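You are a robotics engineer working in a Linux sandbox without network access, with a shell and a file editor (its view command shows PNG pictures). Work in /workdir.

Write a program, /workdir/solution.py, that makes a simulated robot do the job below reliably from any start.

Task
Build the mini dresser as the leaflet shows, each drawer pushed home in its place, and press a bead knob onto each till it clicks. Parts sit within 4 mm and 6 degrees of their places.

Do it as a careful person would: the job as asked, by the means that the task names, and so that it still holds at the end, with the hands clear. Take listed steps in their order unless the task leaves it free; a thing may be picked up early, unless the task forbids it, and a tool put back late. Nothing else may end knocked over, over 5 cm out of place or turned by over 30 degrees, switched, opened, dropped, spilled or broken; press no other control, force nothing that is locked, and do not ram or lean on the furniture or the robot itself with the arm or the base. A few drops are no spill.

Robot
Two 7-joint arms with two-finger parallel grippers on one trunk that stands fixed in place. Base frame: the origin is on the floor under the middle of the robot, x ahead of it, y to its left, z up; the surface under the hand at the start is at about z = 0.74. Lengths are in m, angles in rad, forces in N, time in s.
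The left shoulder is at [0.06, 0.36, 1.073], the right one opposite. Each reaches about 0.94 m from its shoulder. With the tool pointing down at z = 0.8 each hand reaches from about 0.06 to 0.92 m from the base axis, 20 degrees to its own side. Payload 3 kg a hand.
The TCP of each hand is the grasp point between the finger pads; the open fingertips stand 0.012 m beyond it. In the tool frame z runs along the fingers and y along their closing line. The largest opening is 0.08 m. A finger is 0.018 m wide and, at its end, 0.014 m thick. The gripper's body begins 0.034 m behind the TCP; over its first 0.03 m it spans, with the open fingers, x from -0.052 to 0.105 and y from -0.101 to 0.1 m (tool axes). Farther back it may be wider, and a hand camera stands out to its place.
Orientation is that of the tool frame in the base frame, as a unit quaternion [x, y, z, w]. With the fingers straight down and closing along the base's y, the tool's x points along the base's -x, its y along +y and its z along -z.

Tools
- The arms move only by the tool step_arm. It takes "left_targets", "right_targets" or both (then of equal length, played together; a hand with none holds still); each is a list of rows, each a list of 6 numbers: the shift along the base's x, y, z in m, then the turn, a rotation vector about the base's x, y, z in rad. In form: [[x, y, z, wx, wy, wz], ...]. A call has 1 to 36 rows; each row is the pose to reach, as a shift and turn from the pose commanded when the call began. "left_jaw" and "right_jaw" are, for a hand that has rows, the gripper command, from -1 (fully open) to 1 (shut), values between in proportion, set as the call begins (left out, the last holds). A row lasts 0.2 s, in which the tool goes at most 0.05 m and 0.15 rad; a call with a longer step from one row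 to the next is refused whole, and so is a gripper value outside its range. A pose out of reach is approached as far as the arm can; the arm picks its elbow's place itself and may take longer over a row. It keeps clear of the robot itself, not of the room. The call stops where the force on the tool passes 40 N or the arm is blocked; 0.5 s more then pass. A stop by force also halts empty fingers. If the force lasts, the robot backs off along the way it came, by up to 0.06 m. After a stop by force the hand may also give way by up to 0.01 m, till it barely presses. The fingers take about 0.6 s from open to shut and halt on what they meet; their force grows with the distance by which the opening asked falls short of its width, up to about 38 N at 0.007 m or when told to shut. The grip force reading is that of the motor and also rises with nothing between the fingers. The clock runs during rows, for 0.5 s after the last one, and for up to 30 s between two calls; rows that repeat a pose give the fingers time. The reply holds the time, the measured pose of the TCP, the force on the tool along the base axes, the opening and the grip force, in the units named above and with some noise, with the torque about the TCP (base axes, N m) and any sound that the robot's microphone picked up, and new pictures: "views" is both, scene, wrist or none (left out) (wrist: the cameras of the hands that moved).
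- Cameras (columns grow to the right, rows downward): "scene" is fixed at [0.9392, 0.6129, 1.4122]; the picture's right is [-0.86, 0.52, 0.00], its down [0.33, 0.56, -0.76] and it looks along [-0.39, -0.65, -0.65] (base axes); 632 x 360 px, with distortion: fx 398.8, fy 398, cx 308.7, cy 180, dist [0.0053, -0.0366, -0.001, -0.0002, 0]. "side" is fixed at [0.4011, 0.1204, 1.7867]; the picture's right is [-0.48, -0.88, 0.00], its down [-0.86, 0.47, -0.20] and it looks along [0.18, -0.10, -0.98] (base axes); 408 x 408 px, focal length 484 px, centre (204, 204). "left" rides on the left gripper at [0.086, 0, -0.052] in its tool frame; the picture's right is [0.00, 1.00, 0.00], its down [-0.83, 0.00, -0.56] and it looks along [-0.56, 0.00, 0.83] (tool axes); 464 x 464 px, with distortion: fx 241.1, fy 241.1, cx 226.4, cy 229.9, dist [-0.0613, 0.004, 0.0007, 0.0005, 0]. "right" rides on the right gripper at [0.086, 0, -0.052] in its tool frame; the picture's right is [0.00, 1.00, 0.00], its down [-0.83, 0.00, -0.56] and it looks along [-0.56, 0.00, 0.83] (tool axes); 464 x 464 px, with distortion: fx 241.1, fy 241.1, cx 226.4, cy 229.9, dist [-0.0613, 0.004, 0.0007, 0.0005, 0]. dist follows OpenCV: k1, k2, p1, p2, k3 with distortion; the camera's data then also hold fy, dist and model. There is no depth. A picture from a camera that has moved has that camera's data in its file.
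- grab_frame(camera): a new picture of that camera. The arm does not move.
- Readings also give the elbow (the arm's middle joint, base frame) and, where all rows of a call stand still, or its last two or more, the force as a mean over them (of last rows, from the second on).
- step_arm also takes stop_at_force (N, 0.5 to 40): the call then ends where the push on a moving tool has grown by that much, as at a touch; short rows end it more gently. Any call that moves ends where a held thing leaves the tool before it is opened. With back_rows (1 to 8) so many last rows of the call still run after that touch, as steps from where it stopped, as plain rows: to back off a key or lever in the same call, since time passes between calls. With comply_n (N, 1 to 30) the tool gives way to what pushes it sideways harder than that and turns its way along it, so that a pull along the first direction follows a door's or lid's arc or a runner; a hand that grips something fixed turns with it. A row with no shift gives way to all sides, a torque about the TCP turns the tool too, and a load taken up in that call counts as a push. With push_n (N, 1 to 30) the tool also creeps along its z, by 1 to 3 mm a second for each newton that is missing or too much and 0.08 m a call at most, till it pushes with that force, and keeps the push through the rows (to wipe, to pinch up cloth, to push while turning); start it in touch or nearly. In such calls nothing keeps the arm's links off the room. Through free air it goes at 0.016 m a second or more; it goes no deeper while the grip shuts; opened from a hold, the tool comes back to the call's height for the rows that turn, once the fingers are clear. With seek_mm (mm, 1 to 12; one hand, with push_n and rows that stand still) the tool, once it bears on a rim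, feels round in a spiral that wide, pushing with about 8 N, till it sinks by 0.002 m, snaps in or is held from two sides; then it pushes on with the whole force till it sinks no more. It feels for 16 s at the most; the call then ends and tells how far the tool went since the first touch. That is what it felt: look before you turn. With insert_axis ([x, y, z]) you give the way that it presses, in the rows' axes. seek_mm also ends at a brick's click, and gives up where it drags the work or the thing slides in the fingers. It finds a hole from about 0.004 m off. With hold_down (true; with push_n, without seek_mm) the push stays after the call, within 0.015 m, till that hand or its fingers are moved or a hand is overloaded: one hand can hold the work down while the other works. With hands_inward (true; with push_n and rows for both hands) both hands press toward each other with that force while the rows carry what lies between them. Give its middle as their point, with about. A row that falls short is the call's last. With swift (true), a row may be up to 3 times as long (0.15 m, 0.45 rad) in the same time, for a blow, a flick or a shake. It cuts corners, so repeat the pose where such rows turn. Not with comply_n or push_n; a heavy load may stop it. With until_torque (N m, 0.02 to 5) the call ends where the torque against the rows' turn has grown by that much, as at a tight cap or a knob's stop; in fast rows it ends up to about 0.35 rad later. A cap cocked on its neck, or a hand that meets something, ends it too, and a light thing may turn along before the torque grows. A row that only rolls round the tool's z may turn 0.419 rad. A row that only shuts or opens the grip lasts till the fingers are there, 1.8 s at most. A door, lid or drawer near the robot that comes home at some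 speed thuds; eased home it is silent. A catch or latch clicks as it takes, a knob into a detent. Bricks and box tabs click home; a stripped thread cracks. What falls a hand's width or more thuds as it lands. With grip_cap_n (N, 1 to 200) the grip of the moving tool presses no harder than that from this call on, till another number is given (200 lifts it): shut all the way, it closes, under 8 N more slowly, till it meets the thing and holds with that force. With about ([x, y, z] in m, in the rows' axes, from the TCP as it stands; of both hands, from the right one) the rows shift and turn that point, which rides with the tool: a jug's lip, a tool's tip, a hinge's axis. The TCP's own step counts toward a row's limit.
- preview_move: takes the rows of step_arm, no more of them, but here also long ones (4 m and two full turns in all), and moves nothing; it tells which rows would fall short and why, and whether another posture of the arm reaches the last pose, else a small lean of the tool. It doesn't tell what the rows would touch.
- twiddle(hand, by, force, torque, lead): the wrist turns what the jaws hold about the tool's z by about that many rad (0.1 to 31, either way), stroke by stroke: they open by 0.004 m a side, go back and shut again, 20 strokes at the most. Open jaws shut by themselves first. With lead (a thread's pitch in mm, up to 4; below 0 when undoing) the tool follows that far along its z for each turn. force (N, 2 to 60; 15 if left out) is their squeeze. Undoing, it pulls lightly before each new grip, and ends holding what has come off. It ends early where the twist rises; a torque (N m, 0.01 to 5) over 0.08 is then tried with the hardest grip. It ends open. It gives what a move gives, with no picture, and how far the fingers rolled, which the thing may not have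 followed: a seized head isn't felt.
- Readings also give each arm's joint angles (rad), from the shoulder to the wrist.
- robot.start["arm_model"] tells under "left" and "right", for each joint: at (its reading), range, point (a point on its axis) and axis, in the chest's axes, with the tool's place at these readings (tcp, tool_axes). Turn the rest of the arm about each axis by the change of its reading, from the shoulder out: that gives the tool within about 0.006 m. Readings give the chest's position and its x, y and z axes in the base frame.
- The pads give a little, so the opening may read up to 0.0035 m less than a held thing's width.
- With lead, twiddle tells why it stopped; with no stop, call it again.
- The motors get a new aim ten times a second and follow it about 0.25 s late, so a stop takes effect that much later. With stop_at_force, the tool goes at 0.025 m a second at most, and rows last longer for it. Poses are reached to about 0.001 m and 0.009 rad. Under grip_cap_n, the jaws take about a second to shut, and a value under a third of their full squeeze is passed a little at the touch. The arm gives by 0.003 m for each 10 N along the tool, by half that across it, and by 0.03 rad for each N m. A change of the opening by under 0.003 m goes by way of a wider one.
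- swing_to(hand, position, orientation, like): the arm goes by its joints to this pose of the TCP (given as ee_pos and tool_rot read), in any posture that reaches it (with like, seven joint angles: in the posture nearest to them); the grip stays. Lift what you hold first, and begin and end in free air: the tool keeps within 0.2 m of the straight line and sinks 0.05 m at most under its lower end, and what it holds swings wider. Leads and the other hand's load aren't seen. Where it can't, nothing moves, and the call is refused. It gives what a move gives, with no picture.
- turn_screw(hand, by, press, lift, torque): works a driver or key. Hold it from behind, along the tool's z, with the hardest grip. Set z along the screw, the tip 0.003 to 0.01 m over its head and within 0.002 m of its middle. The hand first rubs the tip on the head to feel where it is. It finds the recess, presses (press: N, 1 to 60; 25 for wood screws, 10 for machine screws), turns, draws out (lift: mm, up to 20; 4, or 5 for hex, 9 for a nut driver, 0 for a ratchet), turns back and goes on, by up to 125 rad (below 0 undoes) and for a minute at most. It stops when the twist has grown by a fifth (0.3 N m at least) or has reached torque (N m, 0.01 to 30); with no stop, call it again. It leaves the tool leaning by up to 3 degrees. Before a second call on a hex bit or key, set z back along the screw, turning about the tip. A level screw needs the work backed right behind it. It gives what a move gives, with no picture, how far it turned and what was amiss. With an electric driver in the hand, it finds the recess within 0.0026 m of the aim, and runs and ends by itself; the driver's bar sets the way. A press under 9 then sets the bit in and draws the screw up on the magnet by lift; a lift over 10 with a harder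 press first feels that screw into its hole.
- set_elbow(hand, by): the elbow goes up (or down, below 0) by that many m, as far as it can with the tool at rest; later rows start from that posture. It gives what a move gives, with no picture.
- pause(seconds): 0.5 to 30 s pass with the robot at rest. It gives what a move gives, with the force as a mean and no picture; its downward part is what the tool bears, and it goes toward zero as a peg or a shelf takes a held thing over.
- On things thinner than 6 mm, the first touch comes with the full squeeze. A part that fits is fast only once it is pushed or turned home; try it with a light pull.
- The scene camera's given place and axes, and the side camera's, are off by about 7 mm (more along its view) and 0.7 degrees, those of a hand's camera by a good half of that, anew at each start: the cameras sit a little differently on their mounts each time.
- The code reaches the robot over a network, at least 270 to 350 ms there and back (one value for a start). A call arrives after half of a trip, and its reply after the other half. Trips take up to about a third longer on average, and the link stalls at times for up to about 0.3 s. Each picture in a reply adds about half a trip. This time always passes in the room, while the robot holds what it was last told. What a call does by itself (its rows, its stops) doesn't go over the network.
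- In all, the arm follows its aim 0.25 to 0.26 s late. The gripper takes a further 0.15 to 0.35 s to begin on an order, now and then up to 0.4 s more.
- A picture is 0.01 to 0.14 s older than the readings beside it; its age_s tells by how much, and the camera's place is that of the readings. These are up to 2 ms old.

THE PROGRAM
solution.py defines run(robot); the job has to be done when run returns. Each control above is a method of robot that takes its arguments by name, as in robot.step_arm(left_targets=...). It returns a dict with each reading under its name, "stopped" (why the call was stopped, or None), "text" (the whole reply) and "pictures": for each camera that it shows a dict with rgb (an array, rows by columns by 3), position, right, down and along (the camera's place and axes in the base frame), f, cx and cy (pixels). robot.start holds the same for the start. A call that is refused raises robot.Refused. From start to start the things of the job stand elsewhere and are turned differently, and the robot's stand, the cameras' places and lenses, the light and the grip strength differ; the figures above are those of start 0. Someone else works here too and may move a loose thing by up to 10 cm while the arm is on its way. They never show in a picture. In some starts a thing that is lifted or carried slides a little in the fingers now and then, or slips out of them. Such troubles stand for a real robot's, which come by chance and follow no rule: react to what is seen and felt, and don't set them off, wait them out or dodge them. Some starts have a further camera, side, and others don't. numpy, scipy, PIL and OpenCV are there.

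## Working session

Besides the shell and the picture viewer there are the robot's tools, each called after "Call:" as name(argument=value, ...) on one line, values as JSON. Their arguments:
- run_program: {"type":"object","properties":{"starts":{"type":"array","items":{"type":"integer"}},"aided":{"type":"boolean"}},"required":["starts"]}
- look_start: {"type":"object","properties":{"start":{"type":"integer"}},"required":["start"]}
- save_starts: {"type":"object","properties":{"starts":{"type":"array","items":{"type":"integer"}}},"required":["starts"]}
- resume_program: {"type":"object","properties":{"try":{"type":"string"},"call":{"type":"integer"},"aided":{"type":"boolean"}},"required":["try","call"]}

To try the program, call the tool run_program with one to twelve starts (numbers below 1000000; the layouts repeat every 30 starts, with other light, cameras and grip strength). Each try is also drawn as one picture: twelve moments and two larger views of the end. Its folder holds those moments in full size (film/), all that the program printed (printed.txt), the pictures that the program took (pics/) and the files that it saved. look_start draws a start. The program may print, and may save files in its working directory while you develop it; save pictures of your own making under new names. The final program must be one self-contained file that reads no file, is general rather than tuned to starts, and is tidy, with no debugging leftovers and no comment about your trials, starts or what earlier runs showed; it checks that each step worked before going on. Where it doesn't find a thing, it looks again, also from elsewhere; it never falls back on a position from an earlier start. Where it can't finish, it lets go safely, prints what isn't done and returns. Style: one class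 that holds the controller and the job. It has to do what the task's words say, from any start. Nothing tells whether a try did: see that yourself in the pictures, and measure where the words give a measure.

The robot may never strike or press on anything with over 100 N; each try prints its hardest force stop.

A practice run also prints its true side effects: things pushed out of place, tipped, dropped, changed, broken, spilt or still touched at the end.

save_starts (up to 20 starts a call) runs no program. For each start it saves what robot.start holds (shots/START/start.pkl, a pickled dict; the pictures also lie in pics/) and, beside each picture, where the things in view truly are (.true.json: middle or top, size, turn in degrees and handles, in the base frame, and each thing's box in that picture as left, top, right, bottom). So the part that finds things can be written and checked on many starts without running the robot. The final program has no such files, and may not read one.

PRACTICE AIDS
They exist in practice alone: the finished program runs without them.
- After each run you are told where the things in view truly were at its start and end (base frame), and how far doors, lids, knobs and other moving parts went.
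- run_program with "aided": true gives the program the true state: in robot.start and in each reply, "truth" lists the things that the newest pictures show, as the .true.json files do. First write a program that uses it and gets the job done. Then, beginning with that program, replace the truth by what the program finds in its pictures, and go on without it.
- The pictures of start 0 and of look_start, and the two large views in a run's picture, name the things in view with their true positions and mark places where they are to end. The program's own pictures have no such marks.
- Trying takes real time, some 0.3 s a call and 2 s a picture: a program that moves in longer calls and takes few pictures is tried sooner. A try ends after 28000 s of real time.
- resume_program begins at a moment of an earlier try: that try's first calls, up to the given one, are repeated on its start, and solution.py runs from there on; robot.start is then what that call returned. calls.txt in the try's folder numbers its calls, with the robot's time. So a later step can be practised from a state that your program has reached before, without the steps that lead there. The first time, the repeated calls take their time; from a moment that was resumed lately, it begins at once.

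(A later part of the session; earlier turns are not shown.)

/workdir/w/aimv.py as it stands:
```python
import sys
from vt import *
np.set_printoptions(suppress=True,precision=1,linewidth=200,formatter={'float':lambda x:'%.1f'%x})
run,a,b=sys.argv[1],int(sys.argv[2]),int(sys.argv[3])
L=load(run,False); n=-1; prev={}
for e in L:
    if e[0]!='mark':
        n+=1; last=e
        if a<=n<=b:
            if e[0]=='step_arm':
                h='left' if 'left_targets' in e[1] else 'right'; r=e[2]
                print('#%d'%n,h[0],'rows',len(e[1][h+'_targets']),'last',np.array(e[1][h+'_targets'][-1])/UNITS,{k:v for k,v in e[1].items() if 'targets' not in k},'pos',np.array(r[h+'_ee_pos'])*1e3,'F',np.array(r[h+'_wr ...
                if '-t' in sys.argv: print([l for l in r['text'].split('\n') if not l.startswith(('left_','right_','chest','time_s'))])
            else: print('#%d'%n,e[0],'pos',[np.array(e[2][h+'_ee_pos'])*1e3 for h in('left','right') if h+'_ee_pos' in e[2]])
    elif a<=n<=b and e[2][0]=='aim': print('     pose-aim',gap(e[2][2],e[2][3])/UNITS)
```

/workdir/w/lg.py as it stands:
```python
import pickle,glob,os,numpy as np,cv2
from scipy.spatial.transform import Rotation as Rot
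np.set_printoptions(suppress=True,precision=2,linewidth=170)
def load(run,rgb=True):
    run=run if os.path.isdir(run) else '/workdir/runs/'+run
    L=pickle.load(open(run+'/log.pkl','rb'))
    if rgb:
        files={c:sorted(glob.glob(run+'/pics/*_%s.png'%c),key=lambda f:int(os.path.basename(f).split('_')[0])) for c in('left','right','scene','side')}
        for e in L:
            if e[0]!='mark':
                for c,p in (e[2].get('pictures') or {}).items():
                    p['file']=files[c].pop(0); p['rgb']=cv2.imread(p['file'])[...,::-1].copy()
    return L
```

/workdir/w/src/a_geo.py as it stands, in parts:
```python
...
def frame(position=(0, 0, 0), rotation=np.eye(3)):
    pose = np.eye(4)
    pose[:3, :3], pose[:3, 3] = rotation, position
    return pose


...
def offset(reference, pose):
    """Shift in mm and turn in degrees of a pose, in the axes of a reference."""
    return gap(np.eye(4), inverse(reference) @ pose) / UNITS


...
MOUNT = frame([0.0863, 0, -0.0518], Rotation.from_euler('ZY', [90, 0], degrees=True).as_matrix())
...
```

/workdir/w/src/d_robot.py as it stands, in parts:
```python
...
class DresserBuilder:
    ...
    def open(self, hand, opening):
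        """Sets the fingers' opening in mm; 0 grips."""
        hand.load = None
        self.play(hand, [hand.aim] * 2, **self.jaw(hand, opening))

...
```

```bash
cd /workdir/w; python - <<'EOF'
import pickle,numpy as np
np.set_printoptions(suppress=True,precision=1,linewidth=200,formatter={'float':lambda x:'%5.1f'%x})
R=pickle.load(open('err.pkl','rb'))
for r in [r for r in R if r['run']=='016_start92' and r['h']=='right'][8:100]:
    print(r['n'],r['kind'][:2],'S' if r['sf'] else ' ','%2d'%len(r['T']),r['T'][-1,:3]*1e3,'e',r['e'],'F%.1f'%np.linalg.norm(r['F']))
EOF
```

```text
197 fr    1 [  1.0  -0.0   0.0] e [ -0.3  -1.9  -1.1   0.2   0.0  -0.1] F0.7
213 fr   23 [ -1.6   5.2 -63.3] e [ -0.5  -3.0  -1.6  -0.0  -0.0  -0.2] F0.5
216 fr    4 [-36.7  -4.5 -100.2] e [  0.2  -0.3  -0.7  -0.3  -0.2  -0.1] F0.7
219 fr    1 [  0.0  -0.6 -19.5] e [  0.1  -1.6  -0.9  -0.2  -0.2   0.1] F1.5
220 fr S 10 [ -0.2   0.2 -44.9] e [  0.6  -1.8   0.2  -0.2  -0.2   0.1] F0.6
221 fr    2 [  0.0   0.0   0.0] e [  0.5  -1.6  -0.6  -0.2  -0.2   0.1] F0.8
222 fr    2 [  0.0   0.0  14.0] e [ -0.8  -2.9   0.0  -0.2  -0.2   0.0] F1.2
223 fr   14 [-43.1 245.8   7.6] e [  1.4  -1.5   0.8   0.1  -0.3  -0.1] F0.5
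224 fr S  6 [ -0.4   0.0 -17.2] e [ -1.3  -1.7  -0.6   0.0  -0.2  -0.1] F0.8
225 to S  5 [  0.2   0.0  -6.4] e [  0.7  -1.2   0.0   0.0  -0.2  -0.1] F0.9
226 fr    2 [  0.0   0.0   0.0] e [  0.7  -1.1   0.0   0.0  -0.2  -0.1] F1.1
227 fr    4 [  0.0   0.0  50.0] e [  1.0  -2.8  -0.9   0.0  -0.2  -0.1] F0.5
228 fr   12 [119.2 -299.6 132.5] e [ -1.5  -0.6  -0.2  -0.2   0.2   0.1] F1.1
254 fr   20 [ 14.2 145.1 -105.8] e [ -2.5  -0.5   1.0  -0.2  -0.2   0.1] F0.7
257 fr    1 [ -0.8  -0.2 -19.3] e [ -0.8  -0.5   2.2   0.1  -0.3   0.1] F0.8
258 fr S 10 [  0.1  -0.2 -45.4] e [ -2.3  -0.8  -0.1   0.1  -0.3   0.1] F1.4
259 fr S  1 [  0.4  -0.1   0.1] e [ -2.7  -0.7  -0.0   0.1  -0.4   0.1] F0.6
260 fr    2 [  0.0   0.0   0.0] e [ -2.7  -0.7  -0.1   0.1  -0.4   0.1] F0.9
261 fr    3 [  0.0   0.0  60.0] e [ -1.6  -1.2  -0.2  -0.2  -0.2   0.0] F0.2
263 fr    1 [  0.2   0.0   5.1] e [ -1.0  -0.6   0.1  -0.2  -0.1   0.0] F0.4
266 fr    1 [  0.1  -0.4 -19.4] e [ -1.7   0.5  -1.0  -0.0  -0.4   0.2] F0.9
267 fr S 10 [  0.2  -0.3 -44.7] e [ -1.8   0.1  -0.2  -0.0  -0.4   0.3] F0.9
268 fr    2 [  0.0   0.0   0.0] e [ -1.7  -0.0   0.1  -0.0  -0.5   0.1] F0.8
269 fr    2 [  0.0   0.0  14.0] e [ -1.2  -0.5   0.0  -0.0  -0.4   0.3] F0.6
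270 fr   17 [-167.3 155.8   7.4] e [ -1.5   1.9  -1.6  -0.0  -0.1   0.4] F0.5
271 fr S  6 [  0.3  -2.6 -15.3] e [ -0.4   0.0   0.1  -0.3  -0.1  -0.0] F0.4
272 fr    2 [  0.0   0.0   0.0] e [ -0.5   0.0  -0.0  -0.3  -0.1  -0.0] F0.9
273 fr    4 [  0.0   0.0  50.0] e [ -1.2  -1.3  -1.2  -0.3  -0.1  -0.0] F1.0
274 fr   20 [154.9 -299.8 114.7] e [ -1.2  -0.4   0.0  -0.2  -0.0   0.2] F0.7
300 fr    7 [-76.9 145.2 -117.8] e [ -3.8  -0.3  -0.1  -0.5   0.2  -0.1] F0.9
303 fr    1 [ -0.0  -0.4 -20.4] e [ -0.6  -0.2  -0.7  -0.2  -0.2  -0.0] F0.4
304 fr S 10 [ -0.3   0.2 -45.1] e [ -2.5   0.0   0.3  -0.2  -0.2  -0.1] F1.1
305 fr    2 [  0.0   0.0   0.0] e [ -2.0  -0.3  -0.2   0.1   0.1  -0.0] F0.5
306 fr    2 [  0.0   0.0  14.0] e [ -2.3   1.0  -0.3   0.0   0.1   0.0] F1.1
307 fr    9 [-42.5 155.7   8.3] e [ -3.0  -0.1  -2.1  -0.4   0.2   0.1] F1.2
308 fr S  6 [  0.2   0.1 -16.7] e [ -2.2  -1.2  -0.8  -0.3   0.2   0.0] F0.6
309 to S  5 [ -0.0   0.3  -6.5] e [ -2.6   0.5   0.0  -0.3   0.2   0.0] F0.5
310 fr    2 [  0.0   0.0   0.0] e [ -2.6   0.4  -0.1  -0.3   0.3   0.0] F1.2
311 fr    4 [  0.0   0.0  50.0] e [ -1.5  -0.4   0.4  -0.2   0.1   0.0] F0.4
312 fr   12 [120.0 -299.8 130.8] e [ -1.9   0.4   0.9  -0.2   0.1   0.3] F0.5
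338 fr    5 [ 48.3  54.5 -119.2] e [  0.9  -1.7  -0.4  -0.3   0.2   0.4] F0.5
341 fr    1 [ -3.4   1.6 -18.2] e [ -0.5  -1.7   1.0  -0.1   0.1   0.1] F1.2
342 fr S 10 [  0.4   0.0 -45.3] e [ -2.2   0.2   0.7  -0.1   0.1   0.0] F0.2
343 fr S  1 [  3.3  -1.8  -0.8] e [ -0.8  -0.7  -0.6   0.0  -0.1   0.2] F0.7
344 fr    2 [  0.0   0.0   0.0] e [ -1.1  -0.5  -0.6   0.0  -0.1   0.2] F0.4
345 fr    2 [  0.0   0.0  60.0] e [ -0.9   0.0  -0.2   0.0  -0.1   0.2] F1.3
347 fr    1 [ -0.5   0.2   5.4] e [ -0.9  -1.0   0.9   0.1  -0.1   0.3] F0.9
350 fr    1 [ -0.4   0.0 -19.8] e [ -0.1  -0.1   0.9  -0.0   0.0   0.1] F0.6
351 fr S 10 [ -0.3  -0.1 -45.1] e [ -0.2   0.0  -0.1  -0.1  -0.1   0.0] F0.9
352 fr    2 [  0.0   0.0   0.0] e [ -0.3  -0.1  -0.2  -0.1  -0.1   0.0] F0.8
353 fr    2 [  0.0   0.0  14.0] e [ -0.1   0.7   0.8  -0.1  -0.1  -0.1] F0.4
354 fr   16 [-166.8 245.8   7.0] e [ -2.9  -0.6   0.3  -0.1   0.1   0.0] F0.9
355 fr S  6 [  0.4   0.1 -17.0] e [ -1.3   0.0  -1.1  -0.1   0.2   0.0] F1.0
356 to S  5 [ -0.0  -0.0  -6.2] e [ -1.4  -0.0   0.0  -0.1   0.2   0.0] F1.3
357 fr    2 [  0.0   0.0   0.0] e [ -2.2   0.7   0.2  -0.2   0.2   0.2] F1.2
358 fr    4 [  0.0   0.0  50.0] e [ -1.8  -1.0   0.9  -0.1   0.2   0.0] F0.9
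359 fr   12 [118.6 -300.0 132.2] e [ -1.3  -1.6   0.6  -0.2   0.3  -0.1] F1.0
385 fr    5 [-19.8 -35.8 -120.4] e [ -1.3   0.2  -0.2   0.2  -0.1   0.1] F0.9
388 fr    2 [ 29.1   0.5 -27.2] e [ -2.4   0.6   0.0  -0.2   0.2   0.3] F0.3
389 to S 10 [  0.3  -0.2 -44.9] e [ -1.0  -1.2   0.0  -0.2   0.1   0.3] F0.5
390 fr    2 [  0.0   0.0   0.0] e [ -1.0  -1.2   0.0  -0.2   0.1  -0.0] F0.7
391 fr    2 [  0.0   0.0  14.0] e [ -0.3  -1.1   1.1  -0.2   0.1  -0.0] F0.9
392 fr   20 [-126.8 335.3   7.9] e [ -0.9   0.1   0.7   0.0   0.0   0.1] F0.5
393 fr S  6 [ -0.1  -0.1 -17.1] e [ -1.4   0.3   1.0  -0.1  -0.0   0.1] F0.4
394 fr S  5 [  0.0  -0.1  -6.6] e [ -1.8  -0.1   2.0  -0.1  -0.0   0.1] F0.3
395 fr    2 [  0.0   0.0   0.0] e [ -1.8  -0.1   2.2  -0.1  -0.0   0.1] F0.5
396 fr    4 [  0.0   0.0  50.0] e [ -2.2   0.7   1.3   0.0  -0.0   0.0] F0.5
397 fr   12 [118.3 -300.1 143.2] e [ -2.2  -0.8  -0.5  -0.2   0.1   0.1] F0.4
420 fr    5 [ 39.4 -33.6 -120.0] e [ -2.7  -0.2   1.7  -0.2  -0.0   0.2] F1.2
423 fr    2 [ 29.6  -1.7 -27.5] e [ -1.4  -0.7   2.2  -0.1   0.2   0.1] F0.7
424 fr S 10 [ -0.1   0.1 -45.3] e [ -1.6  -0.1   1.3  -0.1   0.1   0.1] F1.2
425 fr    2 [  0.0   0.0   0.0] e [ -1.6  -0.1   1.3  -0.1   0.1   0.1] F0.9
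426 fr    2 [  0.0   0.0  14.0] e [ -2.0   0.5   0.1  -0.1   0.1   0.1] F0.5
427 fr   22 [-186.3 334.6   8.5] e [ -1.9   0.3   1.2   0.1   0.1   0.3] F0.7
428 fr S  6 [  0.0  -0.1 -17.1] e [ -1.9  -0.2   0.1  -0.0   0.1   0.3] F1.1
429 to S  5 [  0.0   0.1  -6.3] e [ -1.5   0.4  -0.0  -0.0   0.1   0.3] F1.2
430 fr    2 [  0.0   0.0   0.0] e [ -1.4   0.4  -0.0  -0.0   0.1   0.3] F1.1
431 fr    4 [  0.0   0.0  50.0] e [ -1.7   0.6  -0.8  -0.0   0.1   0.3] F1.6
432 fr   12 [118.6 -299.8 142.2] e [ -1.7  -0.4  -0.1  -0.2   0.3   0.2] F0.5
455 fr    6 [-85.1 -33.6 -120.3] e [ -3.3  -1.3   0.3  -0.0   0.0  -0.2] F1.6
458 fr    2 [ 32.9  -0.9 -27.4] e [ -2.4   0.7  -0.5  -0.0   0.1  -0.3] F1.7
459 fr S 10 [ -0.0  -0.3 -44.9] e [ -1.5  -0.3   0.4   0.0  -0.0   0.1] F1.2
460 fr    2 [  0.0   0.0   0.0] e [ -1.4  -0.0   0.4  -0.1  -0.0   0.1] F3.3
461 fr    2 [  0.0  -0.0  14.0] e [ -1.1  -0.0  -0.6   0.0  -0.0   0.1] F0.6
462 fr   15 [-65.8 335.0   8.5] e [ -2.8   1.2   1.0  -0.1  -0.0  -0.0] F0.7
463 fr S  6 [  0.1  -0.3 -17.2] e [ -1.5   1.1   1.2  -0.2  -0.1  -0.0] F0.9
464 fr    2 [  0.0   0.0   0.0] e [ -1.5   1.0   1.3  -0.2  -0.1  -0.0] F0.2
465 fr    4 [  0.0   0.0  50.0] e [ -3.6   0.0   0.0  -0.2  -0.1  -0.0] F1.7
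466 fr   12 [117.5 -300.0 136.9] e [ -1.0  -2.8   1.5   0.0  -0.1   0.0] F0.9
497 fr   12 [-45.6 333.3  49.9] e [  0.8  -1.3   2.1  -0.2  -0.1  -0.1] F0.4
500 fr   14 [-97.4 -366.3 -171.5] e [ -0.3  -3.0   1.5  -0.2  -0.1  -0.1] F1.1
503 fr    2 [ 29.5   0.3 -27.3] e [ -0.1  -3.2  -0.1  -0.3  -0.1   0.1] F1.6
```

```bash
cd /workdir/w; python - <<'EOF'
import pickle,numpy as np
np.set_printoptions(suppress=True,precision=2,linewidth=200,formatter={'float':lambda x:'%5.2f'%x})
R=pickle.load(open('err.pkl','rb'))
D=[]
for run in sorted({r['run'] for r in R}):
  for h in('left','right'):
    S=[r for r in R if r['run']==run and r['h']==h]
    for a,b in zip(S,S[1:]):
        if b['kind']=='free' and a['kind']=='free' and np.linalg.norm(b['F'])<2.5 and np.linalg.norm(a['F'])<2.5: D.append(dict(b,d=b['e']-a['e'],plen=a['len']))
for h in('left','right'):
  for lo,hi in((0,0.01),(0.01,1.5),(1.5,8),(8,25),(25,70),(70,900)):
    for n0,n1 in((0,100),(100,200),(200,400),(400,700)):
        E=np.array([d['d'] for d in D if d['h']==h and lo<=d['len']<hi and n0<=d['n']<n1])
        if len(E)>4: print(h,lo,hi,'calls',n0,len(E),np.sqrt((E**2).mean(0)))
for run in sorted({r['run'] for r in R}):
    for h in('left','right'):
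        print(run,h,[ '%.2f'%np.sqrt(np.mean([d['d'][:3]**2 for d in D if d['run']==run and d['h']==h and d['len']>8 and n0<=d['n']<n0+80] or [0])) for n0 in range(0,560,80)])
EOF
```

```text
left 0 0.01 calls 0 23 [ 0.13  0.22  0.22  0.12  0.11  0.10]
left 0 0.01 calls 100 32 [ 0.24  0.23  0.36  0.12  0.14  0.12]
left 0 0.01 calls 200 81 [ 0.24  0.20  0.25  0.14  0.11  0.15]
left 0 0.01 calls 400 36 [ 0.25  0.21  0.23  0.13  0.16  0.16]
left 0.01 1.5 calls 200 43 [ 0.45  0.53  0.32  0.05  0.07  0.06]
left 0.01 1.5 calls 400 76 [ 0.50  0.38  0.29  0.05  0.06  0.07]
left 1.5 8 calls 0 14 [ 0.51  0.52  0.48  0.16  0.27  0.21]
left 1.5 8 calls 100 47 [ 0.63  0.69  0.58  0.15  0.18  0.16]
left 1.5 8 calls 200 31 [ 0.71  0.56  0.58  0.18  0.18  0.17]
left 1.5 8 calls 400 10 [ 0.92  1.16  0.83  0.21  0.09  0.10]
left 8 25 calls 0 23 [ 0.61  0.83  0.74  0.18  0.20  0.26]
left 8 25 calls 100 60 [ 0.83  0.66  0.86  0.19  0.20  0.19]
left 8 25 calls 200 73 [ 0.83  0.80  0.88  0.18  0.18  0.19]
left 8 25 calls 400 49 [ 0.83  0.97  0.82  0.11  0.15  0.12]
left 25 70 calls 0 99 [ 0.84  0.89  0.96  0.13  0.14  0.13]
left 25 70 calls 100 103 [ 0.86  0.88  0.87  0.12  0.13  0.14]
left 25 70 calls 200 132 [ 0.87  1.02  0.75  0.12  0.13  0.10]
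left 25 70 calls 400 89 [ 1.14  1.05  0.93  0.13  0.13  0.16]
left 70 900 calls 0 68 [ 1.05  0.90  1.13  0.18  0.19  0.21]
left 70 900 calls 100 63 [ 1.15  1.26  0.93  0.22  0.26  0.24]
left 70 900 calls 200 85 [ 1.03  1.17  1.05  0.17  0.20  0.19]
left 70 900 calls 400 54 [ 1.23  1.02  1.10  0.18  0.27  0.22]
right 0 0.01 calls 200 29 [ 0.15  0.11  0.29  0.08  0.10  0.10]
right 0 0.01 calls 400 20 [ 0.14  0.25  0.38  0.12  0.13  0.13]
right 1.5 8 calls 200 5 [ 0.71  0.72  0.99  0.06  0.06  0.10]
right 1.5 8 calls 400 5 [ 0.74  0.63  0.66  0.21  0.15  0.27]
right 8 25 calls 100 10 [ 0.59  0.79  0.48  0.11  0.09  0.05]
right 8 25 calls 200 64 [ 0.97  0.81  1.09  0.13  0.16  0.16]
right 8 25 calls 400 43 [ 0.69  0.75  0.76  0.07  0.05  0.17]
right 25 70 calls 0 10 [ 0.78  0.85  0.70  0.23  0.14  0.27]
right 25 70 calls 100 7 [ 0.59  0.97  0.82  0.09  0.12  0.08]
right 25 70 calls 200 58 [ 0.96  0.88  0.93  0.11  0.11  0.11]
right 25 70 calls 400 60 [ 0.99  1.14  1.03  0.13  0.12  0.15]
right 70 900 calls 0 26 [ 1.14  0.71  1.08  0.23  0.18  0.21]
right 70 900 calls 100 11 [ 0.94  0.88  1.07  0.25  0.13  0.17]
right 70 900 calls 200 70 [ 1.20  1.19  1.20  0.22  0.25  0.19]
right 70 900 calls 400 56 [ 1.25  1.35  1.08  0.18  0.19  0.21]
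016_start103 left ['1.07', '0.89', '0.96', '1.31', '0.93', '1.10', '1.09']
016_start103 right ['1.23', '0.00', '1.34', '1.12', '1.09', '1.04', '1.06']
016_start109 left ['0.58', '0.56', '0.66', '0.00', '0.00', '0.00', '0.00']
016_start109 right ['0.58', '0.00', '0.73', '0.00', '0.00', '0.00', '0.00']
016_start111 left ['1.16', '1.14', '1.07', '1.28', '1.22', '1.04', '1.12']
016_start111 right ['1.37', '0.00', '1.11', '1.13', '1.38', '1.27', '1.13']
016_start92 left ['1.05', '1.26', '1.02', '0.97', '0.87', '1.20', '1.11']
016_start92 right ['0.83', '0.00', '1.34', '1.16', '1.10', '1.15', '1.24']
016_start95 left ['0.79', '0.79', '0.66', '0.74', '0.76', '0.57', '0.87']
016_start95 right ['0.66', '0.00', '0.73', '0.85', '0.65', '0.88', '0.62']
016_start98 left ['0.89', '0.82', '0.84', '0.73', '0.70', '0.80', '0.73']
016_start98 right ['0.68', '0.00', '0.81', '0.76', '0.74', '0.88', '1.22']
```

```bash
cd /workdir/w; python lv.py 016_start103 'right panel|shelf' -a -f | cut -c1-200 | grep -v 'fit plinth' | head -120
```

```text
#58 step right panel 0
  #60 118s l r19 [12.8 113.0 148.3 -0.0 8.4 0.1] F [-0.6 -0.2 -0.6] w23.6  
   fit right panel 0.80 v[26] at [26.4 140.2 38.1 0.3 -0.5 0.0] err [1.6 0.5 -1.5]
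  #63 120s l r2 [14.7 144.1 127.9 -0.3 8.4 -0.0] F [-0.1 -0.8 -0.5] w23.6  
  #64 124s l r11 [9.1 141.2 79.0 0.3 8.9 0.4] F [0.8 -0.3 0.1] w23.6  
  #65 125s l r1 [9.0 141.2 79.0 0.3 8.9 0.4] F [-0.3 0.6 0.9] w23.6  
  #66 126s l r2 [9.0 141.2 79.0 0.3 8.9 0.4] F [0.5 0.5 -0.2] w23.6  
  #67 128s l r3 [8.9 138.6 139.3 0.3 8.9 0.4] F [0.8 0.6 -1.0] w23.6  
   setback right panel the fingers did not close on the right panel
#67 step right panel 1
  #69 129s l r2 [9.0 108.7 144.4 0.3 8.9 0.4] F [-0.4 -0.2 -0.1] w23.6  
   fit right panel 0.84 v[27] at [28.5 140.7 37.3 0.7 -1.4 -0.3] err [3.8 1.0 -2.3]
  #72 132s l r2 [10.6 139.1 125.3 -0.3 10.0 0.7] F [-0.7 0.7 1.1] w23.6  
  #73 135s l r10 [12.5 141.1 80.8 -0.3 10.0 0.8] F [0.6 0.0 0.1] w23.6  
  #74 136s l r2 [12.4 140.6 81.0 -0.1 10.0 0.6] F [0.5 -2.3 0.9] w4.5  
  #75 138s l r4 [11.8 139.7 107.4 -0.3 10.0 0.8] F [-0.2 -0.2 -0.7] w4.5  
  #76 141s l r10 [-32.7 -60.3 115.9 0.2 8.3 0.4] F [-0.1 0.1 -0.7] w4.5  
   fit right panel 0.77 v[28, 29] seat [-16.2 0.8 31.3 0.1 1.0 0.1] err [0.5 -0.4 -0.3]
   slid right panel [-3.7 -0.1 2.3 -0.1 1.1 0.0]
  #79 144s l r3 [-17.3 -57.6 102.6 0.1 9.3 0.4] F [0.7 -0.4 -0.2] w4.5  
  #80 148s l r11 [-17.0 -60.8 85.3 0.1 9.4 0.2] F [0.4 -0.2 0.4] w4.5 stopped in row 11 (left hand): TOUCH 
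   lower right panel [0.4 -0.0 0.9 0.1 -0.1 0.1] [0.4 -0.2 0.4]
  #81 149s l r2 [-17.0 -60.8 85.3 0.1 9.4 0.2] F [-0.6 -0.6 0.6] w23.7  
  #82 151s l r4 [-17.7 -61.9 140.1 0.1 9.4 0.2] F [0.2 -0.1 -0.1] w23.7  
   fit right panel 0.67 v[30, 31] seat [-0.2 -0.3 -0.4 -0.1 -0.1 -0.1] err [0.6 -0.2 -1.0]
#128 step right shelf 0
  #130 225s l r30 [-67.2 303.3 75.2 -160.0 -11.4 0.3] F [0.5 -0.7 0.7] w77.8  
  #131 227s l r8 [-74.4 334.1 67.9 -180.0 -14.0 0.1] F [-0.3 0.5 -0.4] w77.8  
   fit right shelf 0.87 v[46] at [-109.3 334.7 -6.1 -0.3 -0.0 179.9] err [-0.1 0.0 0.3]
  #134 230s l r1 [-74.6 333.6 48.6 -180.0 -13.6 -0.1] F [0.1 -0.3 -0.2] w77.8  
  #135 233s l r11 [-68.0 337.6 2.0 -180.0 -14.1 0.2] F [0.5 -0.2 -0.1] w77.8  
  #136 234s l r1 [-68.0 335.9 2.0 -180.0 -14.1 0.2] F [0.0 1.1 1.1] w77.8  
  #137 236s l r2 [-68.0 336.0 2.0 -180.0 -14.1 0.2] F [-0.8 0.8 1.3] w53.2  
  #138 238s l r2 [-68.3 335.6 15.7 -180.0 -14.1 0.2] F [0.0 0.0 0.2] w53.2  
  #139 246s l r35 [-137.5 72.7 57.8 -25.8 10.1 -0.3] F [0.6 -0.4 -1.2] w53.2  
  #140 248s l r7 [-136.0 -29.8 57.6 -0.1 13.8 -0.3] F [0.2 -0.3 -0.5] w53.2  
   fit right shelf 0.91 v[47, 48] seat [-90.2 0.5 2.6 -0.1 0.4 0.2] err [0.5 -0.2 -0.5]
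   slid right shelf [1.6 0.3 -0.5 0.1 0.3 0.4]
   fit middle panel 0.54 v[47, 48] seat [0.2 -0.0 0.8 0.1 -0.7 -0.3] err [1.4 -0.3 0.1]
   fit right panel 0.73 v[47, 48] seat [-0.4 -0.6 -0.4 -0.0 -0.1 -0.2] err [0.9 -0.4 -1.0]
   sway right shelf [0.1 -0.5]
  #143 252s l r2 [-125.4 -30.1 57.2 -0.2 14.5 -0.0] F [0.0 -0.3 0.5] w53.2  
  #144 256s l r15 [-69.8 -30.1 57.2 -0.7 14.5 -0.2] F [0.3 -0.2 0.1] w53.2  
   enter right shelf [-23.5 0.0 2.7 0.0 -0.2 -0.3] [0.3 -0.2 0.1]
  #145 257s l r2 [-69.3 -30.8 55.3 -0.7 14.5 -0.2] F [-1.4 -0.2 0.6] w53.2  
  #146 258s l r2 [-69.2 -30.7 55.5 -0.8 14.2 -0.6] F [0.0 0.3 0.7] w68.4  
  #147 260s l r4 [-97.9 -30.6 56.5 -0.8 14.2 -0.7] F [0.4 0.1 -0.3] w68.4  
  #148 262s l r2 [-102.7 -30.1 58.7 -0.3 21.9 0.2] F [-0.1 -0.2 -0.2] w9.3  
  #149 265s l r8 [-67.8 -30.4 57.2 -0.3 21.8 0.2] F [-0.1 0.0 -0.1] w9.3  
  #150 266s l r4 [-64.0 -30.2 58.2 -0.3 21.9 0.2] F [0.2 0.1 -0.2] w9.3  
  #151 268s l r3 [-109.0 -30.5 74.3 0.1 22.0 0.1] F [0.4 -0.3 -0.6] w9.3  
   fit right shelf 0.70 v[49, 50] seat [-8.4 0.2 -0.5 0.1 -0.3 0.1] err [4.3 0.4 -0.7]
   setback right shelf the right shelf is not home
#153 step right shelf 1
  #154 271s l r1 [-103.9 -28.9 58.4 0.2 21.9 0.2] F [-0.4 0.5 0.4] w9.3  
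  #155 273s l r8 [-67.4 -29.5 58.4 0.1 21.9 0.1] F [-0.2 -0.4 0.3] w9.3  
  #156 275s l r4 [-63.6 -31.7 57.4 0.1 21.9 0.1] F [0.1 0.5 0.2] w9.3  
  #157 276s l r3 [-108.4 -30.7 76.3 0.1 22.1 -0.0] F [0.2 1.0 -0.3] w9.3  
   fit right shelf 0.73 v[51, 52] seat [-3.5 0.0 -0.3 0.1 -0.2 0.2] err [2.9 0.1 -1.4]
   setback right shelf the right shelf is not home
#159 step right shelf 2
  #160 279s l r1 [-101.6 -29.9 57.1 -0.4 22.0 -0.3] F [0.2 0.1 0.1] w9.3  
  #161 282s l r8 [-69.0 -30.9 56.9 -0.4 22.0 -0.3] F [-0.4 0.1 0.7] w9.3  
  #162 284s l r4 [-63.7 -30.7 57.5 0.1 22.0 -0.2] F [-0.4 0.0 -0.7] w9.3  
  #163 285s l r3 [-108.4 -28.9 75.7 0.1 22.1 -0.1] F [0.8 0.2 -0.6] w9.3  
   fit right shelf 0.76 v[53, 54] seat [-2.9 0.3 -0.3 0.0 -0.2 0.1] err [2.2 0.1 -0.5]
#165 step left shelf 0
  #167 291s l r13 [-27.7 332.6 67.3 -0.2 14.0 -0.0] F [0.4 -0.7 0.0] w78.2  
   fit left shelf 0.85 v[55] at [15.1 334.9 -6.0 -0.1 0.1 0.1] err [-0.1 -0.1 0.4]
  #170 293s l r1 [-26.8 334.3 47.3 -0.3 13.9 -0.0] F [-0.3 0.2 0.4] w78.2  
  #171 296s l r10 [-27.1 334.2 0.8 0.3 13.9 0.0] F [0.0 -0.3 0.3] w78.2  
  #172 298s l r2 [-27.1 334.2 0.8 0.3 13.9 0.0] F [0.1 -0.1 -0.3] w53.7  
  #173 299s l r2 [-27.4 334.1 15.9 0.3 13.9 0.0] F [0.4 -0.2 0.2] w53.7  
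  #174 304s l r17 [-145.5 29.8 57.3 -0.1 13.9 -0.0] F [-0.9 0.1 -0.2] w53.7  
   fit left shelf 0.82 v[56, 57] seat [-99.1 -0.4 3.9 -0.2 0.2 0.1] err [0.8 -0.0 -0.2]
   slid left shelf [0.9 0.2 -0.8 -0.1 0.1 0.4]
   fit middle panel 0.52 v[56, 57] seat [0.1 0.0 0.8 -0.1 -0.7 -0.3] err [1.6 -0.7 0.1]
   fit left panel 0.71 v[56, 57] seat [-0.2 0.7 -0.4 -0.1 -0.1 -0.1] err [1.1 -0.5 -1.0]
   sway left shelf [0.3 0.7]
  #177 308s l r2 [-134.3 30.9 56.6 -0.2 13.8 -0.2] F [-0.5 0.7 0.0] w53.7  
  #178 312s l r17 [-68.5 31.0 56.0 -0.2 13.8 -0.2] F [0.1 -0.3 0.3] w53.7  
   enter left shelf [-21.4 0.8 2.6 -0.2 0.3 0.1] [0.1 -0.3 0.3]
  #179 313s l r2 [-68.8 30.3 54.5 -0.2 13.9 -0.2] F [0.7 -0.5 0.0] w53.7  
  #180 315s l r2 [-69.1 29.9 54.4 -0.2 13.9 -0.2] F [-0.1 -0.1 0.4] w67.6  
  #181 316s l r4 [-98.1 29.9 53.9 -0.2 13.9 -0.2] F [-0.1 -0.1 -0.3] w67.6  
  #182 318s l r2 [-103.9 30.8 57.9 -0.1 22.1 0.1] F [0.1 -0.3 -0.1] w9.6  
  #183 321s l r8 [-69.0 31.0 57.4 -0.1 22.1 0.1] F [-0.4 -1.7 -0.3] w9.6  
  #184 323s l r5 [-63.2 31.2 58.3 -0.2 22.1 0.1] F [-0.9 -0.6 0.4] w9.6  
  #185 324s l r3 [-108.1 31.7 76.0 -0.1 22.1 0.1] F [-0.5 0.3 -0.7] w9.6  
   fit left shelf 0.76 v[58, 59] seat [-5.6 -0.2 -0.5 -0.0 -0.2 -0.1] err [4.0 -0.4 -0.6]
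   setback left shelf the left shelf is not home
#187 step left shelf 1
  #188 327s l r1 [-103.2 30.8 58.0 -0.1 22.1 0.1] F [-0.9 0.2 0.4] w9.6  
  #189 330s l r8 [-69.0 30.4 57.3 -0.1 22.0 0.1] F [-0.6 0.9 -0.6] w9.6  
  #190 332s l r5 [-63.6 30.4 57.8 -0.3 22.1 0.0] F [0.4 0.0 0.2] w9.6  
  #191 333s l r3 [-106.5 31.9 75.1 0.2 22.1 0.1] F [-0.1 0.1 0.0] w9.6  
   fit left shelf 0.83 v[60, 61] seat [-2.9 -0.1 -0.2 0.0 -0.3 0.1] err [2.8 -1.2 -0.3]
```

```bash
cd /workdir/w; python aimv.py 016_start103 139 164 | cut -c1-200; python - <<'EOF'
from vt import *
np.set_printoptions(suppress=True,precision=1,linewidth=200)
for run in sorted(glob.glob('/workdir/runs/016_*')):
    run=os.path.basename(run); L=load(run,False); out={'left':[],'right':[]}
    for e in L:
        if e[0]!='mark': last=e
        elif e[2][0]=='aim' and last[0]=='step_arm': out[e[2][1]].append((e[2][3][:3,3]-last[2][e[2][1]+'_ee_pos'])*1e3)
        elif e[2][0]=='mount': print(run,e[2][1],offset(np.eye(4),e[2][2]))
    for h in out: print(run,h,np.array(out[h])[::max(len(out[h])//8,1)].round(1).tolist())
EOF
```

```text
#139 l rows 35 last [-67.6 -262.3 41.7 5.2 -7.4 155.0] {} pos [447.1 18.0 823.2] F [0.6 -0.4 -1.2] w53.2 t 246.0 q [0.78, 0.34, -0.07, 2.41, -0.33, 0.26, 0.58]
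     pose-aim [-1.6 -0.2 -0.6 -0.2 0.0 -0.3]
#140 l rows 7 last [0.4 -102.8 0.1 -5.2 -3.9 24.9] {} pos [448.8 -84.5 823.0] F [0.2 -0.3 -0.5] w53.2 t 248.2 q [1.09, 0.49, -0.22, 2.17, -0.24, 0.35, 1.12]
     pose-aim [-0.2 0.1 -0.7 -0.2 0.2 -0.1]
#141 grab_frame pos []
#142 grab_frame pos []
#143 l rows 2 last [10.8 -0.1 -1.0 -0.0 -0.3 -0.4] {} pos [459.8 -84.6 822.6] F [0.0 -0.3 0.5] w53.2 t 251.7 q [1.08, 0.51, -0.23, 2.14, -0.25, 0.35, 1.12]
     pose-aim [0.0 0.0 0.0 0.0 0.0 0.0]
#144 l rows 15 last [57.1 -0.3 -0.0 -0.1 0.2 -0.2] {'stop_at_force': 4} pos [515.4 -84.5 822.6] F [0.3 -0.2 0.1] w53.2 t 255.5 q [0.97, 0.58, -0.19, 2.01, -0.21, 0.39, 1.0]
     pose-aim [-1.2 0.3 0.0 0.0 -0.2 -0.2]
#145 l rows 2 last [-0.0 0.0 -1.7 -0.0 0.0 0.0] {} pos [515.9 -85.2 820.7] F [-1.4 -0.2 0.6] w53.2 t 256.8 q [0.97, 0.59, -0.19, 2.0, -0.21, 0.39, 1.0]
     pose-aim [-0.7 -0.4 -0.2 0.0 -0.2 -0.2]
#146 l rows 2 last [0.0 0.0 0.0 0.0 0.0 0.0] {'left_jaw': -0.7} pos [516.0 -85.1 820.9] F [0.0 0.3 0.7] w68.4 t 258.4 q [0.96, 0.59, -0.18, 2.0, -0.2, 0.38, 0.99]
     pose-aim [-0.6 -0.3 0.0 -0.3 0.1 -0.3]
#147 l rows 4 last [-30.0 -0.1 0.0 0.0 0.0 0.0] {} pos [487.3 -85.1 821.9] F [0.4 0.1 -0.3] w68.4 t 260.1 q [1.01, 0.55, -0.2, 2.08, -0.22, 0.36, 1.04]
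     pose-aim [0.5 -0.2 0.8 -0.3 0.0 -0.2]
#148 l rows 2 last [-4.4 0.2 2.3 0.1 -7.7 0.5] {'left_jaw': 0.75} pos [482.5 -84.6 824.1] F [-0.1 -0.2 -0.2] w9.3 t 262.0 q [1.21, 0.56, -0.39, 2.13, -0.37, 0.26, 1.25]
     pose-aim [0.1 0.1 0.6 0.2 0.1 -0.2]
#149 l rows 8 last [35.0 0.0 -0.1 -0.1 -0.0 0.1] {'stop_at_force': 4} pos [517.4 -84.8 822.6] F [-0.1 0.0 -0.1] w9.3 t 264.7 q [1.12, 0.61, -0.35, 2.04, -0.34, 0.28, 1.17]
     pose-aim [0.0 -0.1 -0.6 0.2 0.2 -0.2]
#150 l rows 4 last [4.7 0.0 0.2 -0.1 -0.0 0.1] {'stop_at_force': 2.5} pos [521.2 -84.6 823.6] F [0.2 0.1 -0.2] w9.3 t 266.4 q [1.11, 0.61, -0.34, 2.04, -0.34, 0.29, 1.16]
     pose-aim [-0.7 0.1 0.2 0.2 0.1 -0.2]
#151 l rows 3 last [-44.5 -0.1 17.5 -0.1 -0.0 0.1] {} pos [476.2 -85.0 839.7] F [0.4 -0.3 -0.6] w9.3 t 267.8 q [1.23, 0.51, -0.4, 2.15, -0.38, 0.29, 1.26]
     pose-aim [-0.9 -0.2 -0.9 0.1 -0.0 0.1]
#152 grab_frame pos []
#153 grab_frame pos []
#154 l rows 1 last [5.2 -0.3 -17.3 -0.0 0.0 -0.0] {'left_jaw': 0.75} pos [481.2 -83.7 823.8] F [-0.4 0.5 0.4] w9.3 t 270.6 q [1.21, 0.56, -0.39, 2.13, -0.38, 0.26, 1.26]
     pose-aim [-0.7 1.2 0.9 0.1 0.1 0.1]
#155 l rows 8 last [35.2 -0.2 -0.2 -0.0 -0.0 -0.0] {'stop_at_force': 4} pos [517.7 -84.2 823.8] F [-0.2 -0.4 0.3] w9.3 t 273.4 q [1.12, 0.6, -0.35, 2.05, -0.34, 0.29, 1.18]
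     pose-aim [0.5 0.8 0.9 0.1 0.1 0.1]
#156 l rows 4 last [4.6 -0.2 -0.2 -0.0 -0.0 -0.0] {'stop_at_force': 2.5} pos [521.5 -86.4 822.8] F [0.1 0.5 0.2] w9.3 t 275.0 q [1.12, 0.61, -0.34, 2.03, -0.34, 0.29, 1.17]
     pose-aim [-0.2 -1.0 0.1 0.1 0.1 0.1]
#157 l rows 3 last [-44.6 0.2 17.5 -0.0 -0.0 -0.0] {} pos [476.7 -85.5 841.7] F [0.2 1.0 -0.3] w9.3 t 276.5 q [1.23, 0.51, -0.4, 2.15, -0.38, 0.29, 1.26]
     pose-aim [-0.3 -0.2 1.2 -0.0 -0.1 0.1]
#158 grab_frame pos []
#159 grab_frame pos []
#160 l rows 1 last [4.8 0.3 -17.8 0.0 0.0 -0.2] {'left_jaw': 0.75} pos [483.3 -84.5 822.5] F [0.2 0.1 0.1] w9.3 t 279.3 q [1.21, 0.56, -0.39, 2.13, -0.38, 0.25, 1.25]
     pose-aim [1.8 0.5 -0.2 -0.1 -0.0 -0.3]
#161 l rows 8 last [34.6 -0.1 0.1 0.0 0.0 0.1] {'stop_at_force': 4} pos [515.9 -85.5 822.3] F [-0.4 0.1 0.7] w9.3 t 282.0 q [1.12, 0.6, -0.35, 2.05, -0.35, 0.27, 1.18]
     pose-aim [-0.2 -0.3 -0.4 -0.1 -0.0 -0.3]
#162 l rows 4 last [4.7 0.1 0.1 0.0 0.0 0.1] {'stop_at_force': 2.5} pos [521.2 -85.3 822.9] F [-0.4 0.0 -0.7] w9.3 t 283.7 q [1.11, 0.61, -0.34, 2.04, -0.34, 0.28, 1.18]
     pose-aim [0.3 -0.1 0.1 -0.2 -0.0 0.1]
#163 l rows 3 last [-44.8 0.1 17.5 0.0 0.0 -0.0] {} pos [476.5 -83.5 841.1] F [0.8 0.2 -0.6] w9.3 t 285.1 q [1.23, 0.51, -0.4, 2.16, -0.39, 0.28, 1.26]
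     pose-aim [0.3 1.3 0.7 -0.1 -0.1 0.1]
#164 grab_frame pos []
016_start103 right [ 0.9  1.2 -7.7 -0.1  0.2  0.1]
016_start103 left [ -2.6   1.  -15.    0.    0.5  -0. ]
016_start103 left [[3.3, 0.0, -5.0], [3.9, 0.3, -4.2], [4.4, 0.0, -4.0], [3.2, -0.1, -5.6], [0.3, -0.3, -5.7], [0.2, -0.4, -5.7], [0.6, -0.6, -6.2], [-0.2, -0.1, -6.0], [0.3, 0.0, -5.9]]
016_start103 right [[0.2, -0.4, -0.0], [0.2, -0.5, -0.2], [0.0, -0.5, -0.5], [-0.0, -0.6, -0.4], [0.2, -0.5, -0.2], [0.3, -1.1, -0.3], [-0.1, -0.4, 0.4], [-0.0, -0.5, 0.1], [0.3, -1.4, -0.5]]
016_start109 right [-1.9  0.7  4.  -0.   0.   0.2]
016_start109 left [-2.8  3.6 -4.1 -0.  -0.5 -0.2]
016_start109 left [[-0.3, -0.2, 0.0], [0.1, -0.2, -0.1], [-0.1, 0.1, 0.2], [-0.2, -0.1, -0.1], [0.2, -0.4, 0.2], [-0.2, -0.1, -0.0], [-0.3, -0.4, -0.1], [0.0, -0.1, -0.1], [0.0, -0.7, 0.1]]
016_start109 right [[0.3, -0.5, -0.2], [0.5, -0.1, -0.4], [0.3, -1.0, -0.2], [0.5, -0.6, -0.3], [-0.1, -0.5, 0.2], [0.0, -0.6, -0.4], [0.0, -0.6, -0.4], [-0.0, -1.0, -0.5]]
016_start111 right [-3.5 -3.7  0.  -0.4  0.2 -0.1]
016_start111 left [ 0.8 -3.5 -6.1 -0.3 -0.3  0.3]
016_start111 left [[-0.1, 0.1, 0.2], [0.0, 0.2, 0.1], [-0.1, 0.5, -0.0], [0.1, 0.1, -0.2], [0.0, 0.5, -0.4], [-0.1, 0.3, -0.4], [-0.5, -0.2, -0.1], [0.2, 0.4, -0.2], [0.3, -0.1, 0.4]]
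016_start111 right [[-0.5, 0.2, -0.1], [-0.3, 0.3, -0.1], [-0.9, 0.0, -0.6], [-0.9, -0.2, -0.1], [-1.0, 0.2, 0.0], [-0.7, 0.3, -0.1], [-0.6, 0.4, -0.2], [-0.9, 0.2, -0.3], [-0.3, 0.4, 0.0]]
016_start92 right [ 2.   0.3 12.7 -0.   0.2 -0.4]
016_start92 left [-0.6  3.3  2.7  0.2  0.3  0.3]
016_start92 left [[-0.2, -0.1, 0.0], [-0.2, -0.4, -0.1], [-0.3, 0.3, -0.1], [-0.0, 0.3, -0.1], [0.1, -0.2, -0.3], [-0.1, -0.1, -0.2], [-0.5, -0.5, -0.1], [-0.2, -0.3, -0.0], [-0.3, -0.0, -0.3]]
016_start92 right [[0.0, -0.3, -0.2], [0.8, -0.7, -0.2], [0.2, -0.6, -0.4], [0.5, -0.8, -0.1], [0.0, -0.7, 0.1], [-0.1, -0.4, -0.1], [-0.1, -0.6, 0.0], [-0.1, -0.1, 0.3], [0.4, -0.4, -0.1]]
016_start95 right [-1.8 -2.7  9.8  0.2 -0.2  0.3]
016_start95 left [ 1.   2.9  0.4 -0.6  0.   0.1]
016_start95 left [[-0.2, 0.2, -0.1], [-0.7, -0.3, -0.2], [-0.3, 0.4, -0.1], [-0.5, -0.5, 0.5], [-0.1, 0.1, 0.1], [-0.2, -0.4, -0.2], [-0.4, 0.2, -0.2], [-0.2, 0.0, 0.0], [-0.3, -0.1, -0.2]]
016_start95 right [[-0.7, -0.4, -0.0], [-0.7, -0.6, -0.0], [-0.4, -0.3, -0.3], [-0.6, -0.7, -0.5], [-0.7, -0.3, -0.3], [-0.6, -0.4, -0.4], [-0.8, -0.4, -0.1], [-0.6, -0.2, -0.1], [-0.6, -0.3, -0.2]]
016_start98 right [ 2.   6.3 -2.6  0.1 -0.1 -0.1]
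016_start98 left [-0.5 -1.2  0.6  0.1  0.3  0.1]
016_start98 left [[-0.5, 0.0, 0.0], [-0.4, 0.1, 0.0], [-0.5, 0.1, -0.4], [-0.5, 0.0, 0.0], [-0.1, -0.2, 0.3], [0.0, 0.4, 0.1], [-0.0, 0.2, 0.3], [-0.1, -0.0, -0.1], [0.3, -0.5, 0.3]]
016_start98 right [[-0.9, -0.4, -0.4], [-0.9, -0.8, -0.5], [-0.6, 0.2, -0.3], [-0.7, -0.7, -0.3], [-1.1, -0.5, -0.6], [-1.0, -0.5, -0.8], [-0.7, -0.4, -0.7], [-1.5, -0.1, -0.8], [-1.2, 0.3, -0.7]]
```

```bash
cd /workdir/w; ls ../shots | tr '\n' ' '; python - <<'EOF'
from vt import *
import pickle
np.set_printoptions(suppress=True,precision=1,linewidth=200,formatter={'float':lambda x:'%5.1f'%x})
def one(r,h):
    p=r['pictures'][h]; l,_,rr=np.linalg.svd(np.array([p['right'],p['down'],p['along']]).T); G=frame(p['position'],l@rr)
    T=frame(r[h+'_ee_pos'],Rot.from_quat(r[h+'_tool_rot']).as_matrix()); return offset(T@MOUNT,G)
print()
for f in sorted(glob.glob('/workdir/shots/*/start.pkl')):
    r=pickle.load(open(f,'rb')); print(f.split('/')[3],one(r,'left'),one(r,'right'))
for f in sorted(glob.glob('/workdir/runs/01[0-6]*/log.pkl')):
    L=pickle.load(open(f,'rb')); r=L[0][2]
    try:
        ms=[(e[2][1],offset(np.eye(4),e[2][2])[2]) for e in L if e[0]=='mark' and e[2][0]=='mount']
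        print(f.split('/')[3],one(r,'left')[:3],one(r,'right')[:3],ms)
    except Exception as e: print(f,e)
EOF
```

```text
0 1 10 11 12 13 14 15 16 17 18 19 2 20 21 22 23 24 25 26 27 28 29 3 4 5 6 7 8 9 
0 [ -0.2   0.2   0.1   0.0   0.0  -0.0] [  0.3   0.6   0.2   0.0   0.1   0.0]
1 [ -0.1   0.0   0.0   0.0   0.0  -0.1] [ -0.2   0.2   0.6   0.1  -0.0  -0.1]
10 [ -0.2  -0.0   0.2   0.0   0.1  -0.0] [  0.1   0.1   0.4   0.0   0.1  -0.0]
11 [  0.1  -0.1  -0.1  -0.0   0.1  -0.1] [  0.2   0.3   0.2  -0.0   0.1  -0.0]
12 [  0.0   0.2  -0.2  -0.0   0.0  -0.1] [  0.4   0.1   0.3  -0.0   0.0  -0.0]
13 [  0.1   0.0  -0.2  -0.0   0.0   0.0] [  0.7  -0.3  -0.1  -0.0  -0.0   0.1]
14 [ -0.2  -0.4  -0.0   0.1   0.1  -0.0] [ -0.5  -0.5  -0.2   0.1   0.1  -0.0]
15 [  0.0   0.2  -0.2   0.1   0.0  -0.1] [ -0.4   0.4   0.1   0.1   0.1  -0.1]
16 [  0.1  -0.3   0.1  -0.0   0.0  -0.0] [  0.3   0.0   0.1  -0.0   0.0  -0.0]
17 [ -0.2  -0.2  -0.5  -0.0   0.1  -0.1] [ -0.3  -0.8   0.8  -0.0   0.0   0.0]
18 [  0.3  -0.2   0.1  -0.1  -0.0  -0.1] [  0.2  -0.0   0.4  -0.0  -0.0  -0.1]
19 [  0.1  -0.1  -0.1   0.1  -0.0   0.0] [  0.6  -0.1   0.3   0.1  -0.0   0.0]
2 [ -0.3  -0.1   0.2   0.0   0.1  -0.0] [  0.4  -0.1   0.3   0.1   0.1  -0.0]
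20 [ -0.3   0.0   0.0   0.1   0.0  -0.1] [ -0.1   0.3   0.4   0.1   0.0  -0.1]
21 [  0.0  -0.4  -0.0  -0.0  -0.0  -0.1] [ -0.2  -0.6   0.1  -0.0  -0.0  -0.1]
22 [ -0.3  -0.1   0.1  -0.0   0.1  -0.0] [ -0.2   0.4   0.4  -0.0   0.1  -0.0]
23 [ -0.3   0.0  -0.4   0.1  -0.1  -0.0] [ -0.2  -0.5  -0.2   0.0  -0.1  -0.0]
24 [  0.2   0.1  -0.2  -0.0   0.0   0.1] [  0.5  -0.3   0.1  -0.0  -0.0   0.1]
25 [  0.3  -0.4  -0.4   0.0  -0.0  -0.1] [  0.2  -0.5  -0.2   0.0  -0.0  -0.1]
26 [  0.0  -0.3   0.1   0.0   0.1   0.0] [ -0.1  -0.6  -0.3   0.1   0.1   0.0]
27 [  0.1  -0.4  -0.1  -0.0   0.0  -0.0] [  0.2  -0.8  -0.1  -0.0   0.0  -0.0]
28 [ -0.1  -0.0  -0.1   0.1  -0.1  -0.0] [ -0.2  -0.4   0.1   0.1  -0.1   0.0]
29 [  0.3   0.2  -0.1   0.0   0.0  -0.0] [  0.8   0.2   0.2   0.1   0.0  -0.1]
3 [ -0.4  -0.2   0.1   0.1   0.0  -0.1] [ -0.6  -0.1   0.3   0.1  -0.0  -0.1]
4 [  0.0  -0.2  -0.0  -0.0  -0.0  -0.1] [  0.1  -0.3  -0.2  -0.0  -0.0  -0.1]
5 [  0.3  -0.4  -0.3   0.0   0.0   0.1] [  0.3  -0.8  -0.2   0.0   0.1   0.1]
6 [ -0.2   0.0   0.0   0.1   0.1  -0.1] [  0.5  -0.2  -0.0   0.0   0.0  -0.1]
7 [  0.0  -0.4  -0.1   0.0  -0.0   0.0] [ -0.6  -0.7  -0.4   0.0  -0.0   0.0]
8 [  0.2   0.2   0.1  -0.0   0.0   0.0] [  0.7   0.3   0.3  -0.0   0.0   0.0]
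9 [ -0.3  -0.1  -0.3  -0.0   0.0   0.0] [ -0.6  -1.1   0.1  -0.0   0.0   0.0]
/workdir/runs/010_start0/log.pkl 'left_ee_pos'
/workdir/runs/011_start0/log.pkl 'left_ee_pos'
/workdir/runs/011_start1/log.pkl 'left_ee_pos'
/workdir/runs/011_start2/log.pkl 'left_ee_pos'
/workdir/runs/011_start3/log.pkl 'left_ee_pos'
/workdir/runs/011_start4/log.pkl 'left_ee_pos'
/workdir/runs/011_start6/log.pkl 'left_ee_pos'
012_start32 [  0.4   0.1  -0.0] [  0.5   0.4   0.6] []
012_start33 [ -0.3   0.1  -0.1] [ -0.8  -0.0   0.2] []
012_start35 [ -0.3  -0.2  -0.0] [ -0.6   0.0   0.1] []
012_start37 [  0.1  -0.4  -0.4] [ -0.7  -0.3  -0.1] []
012_start40 [  0.2  -0.0   0.0] [  0.4   0.4   0.3] []
012_start43 [  0.0   0.0   0.0] [ -0.7   0.1  -0.1] []
012_start46 [ -0.2  -0.4  -0.4] [ -0.2   0.1   0.2] []
012_start49 [  0.2  -0.1  -0.3] [ -0.6   0.1  -0.0] []
012_start51 [  0.4   0.0  -0.2] [  0.5  -0.5  -0.3] []
012_start52 [  0.0   0.1  -0.0] [ -0.3   0.3   0.7] []
012_start56 [  0.1   0.2   0.1] [ -0.6  -0.4   0.3] []
012_start57 [ -0.1   0.0  -0.4] [ -0.1  -0.7  -0.2] []
013_start60 [ -0.3  -0.1  -0.3] [ -0.4   0.4   0.1] [('right', np.float64(7.817458244726894)), ('left', np.float64(-3.1910991898363843))]
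013_start62 [ -0.3  -0.4  -0.4] [ -0.5  -0.3  -0.1] [('right', np.float64(-3.529007203369528)), ('left', np.float64(2.6650046504791898))]
013_start63 [  0.1  -0.4  -0.0] [  0.0  -0.4  -0.3] [('right', np.float64(1.8646446852353737)), ('left', np.float64(7.001585699065123))]
013_start65 [ -0.1  -0.2  -0.2] [ -0.6  -0.2  -0.3] [('right', np.float64(2.4292065381499617))]
013_start73 [  0.1  -0.2  -0.3] [ -0.4  -0.2  -0.1] [('right', np.float64(-0.6734767571194584)), ('left', np.float64(7.816536519433951))]
013_start81 [  0.3   0.1  -0.0] [  0.7  -0.5   0.2] [('right', np.float64(-6.927404309057258)), ('left', np.float64(4.251386837903505))]
016_start103 [  0.2  -0.1   6.1] [ -0.4   0.2   0.1] [('right', np.float64(-7.7295624967426315)), ('left', np.float64(-15.03177744406496))]
016_start109 [ -0.3  -0.2  -0.2] [ -0.7   0.1   0.3] [('right', np.float64(4.02769760677083)), ('left', np.float64(-4.126737657965789))]
016_start111 [  0.0  -0.1  -0.2] [  0.1  -0.6  -0.2] [('right', np.float64(0.015900439848260593)), ('left', np.float64(-6.1186657984925015))]
016_start92 [ -0.3  -0.2  -0.1] [ -0.4  -0.1   0.2] [('right', np.float64(12.72646229957613)), ('left', np.float64(2.740351127351167))]
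016_start95 [  0.0  -0.2  -0.0] [ -0.6  -0.6  -0.4] [('right', np.float64(9.818598329550705)), ('left', np.float64(0.3601313724292663))]
016_start98 [  0.1  -0.4  -0.3] [ -0.3  -1.0  -0.2] [('right', np.float64(-2.629649917926921)), ('left', np.float64(0.57055367394187))]
```

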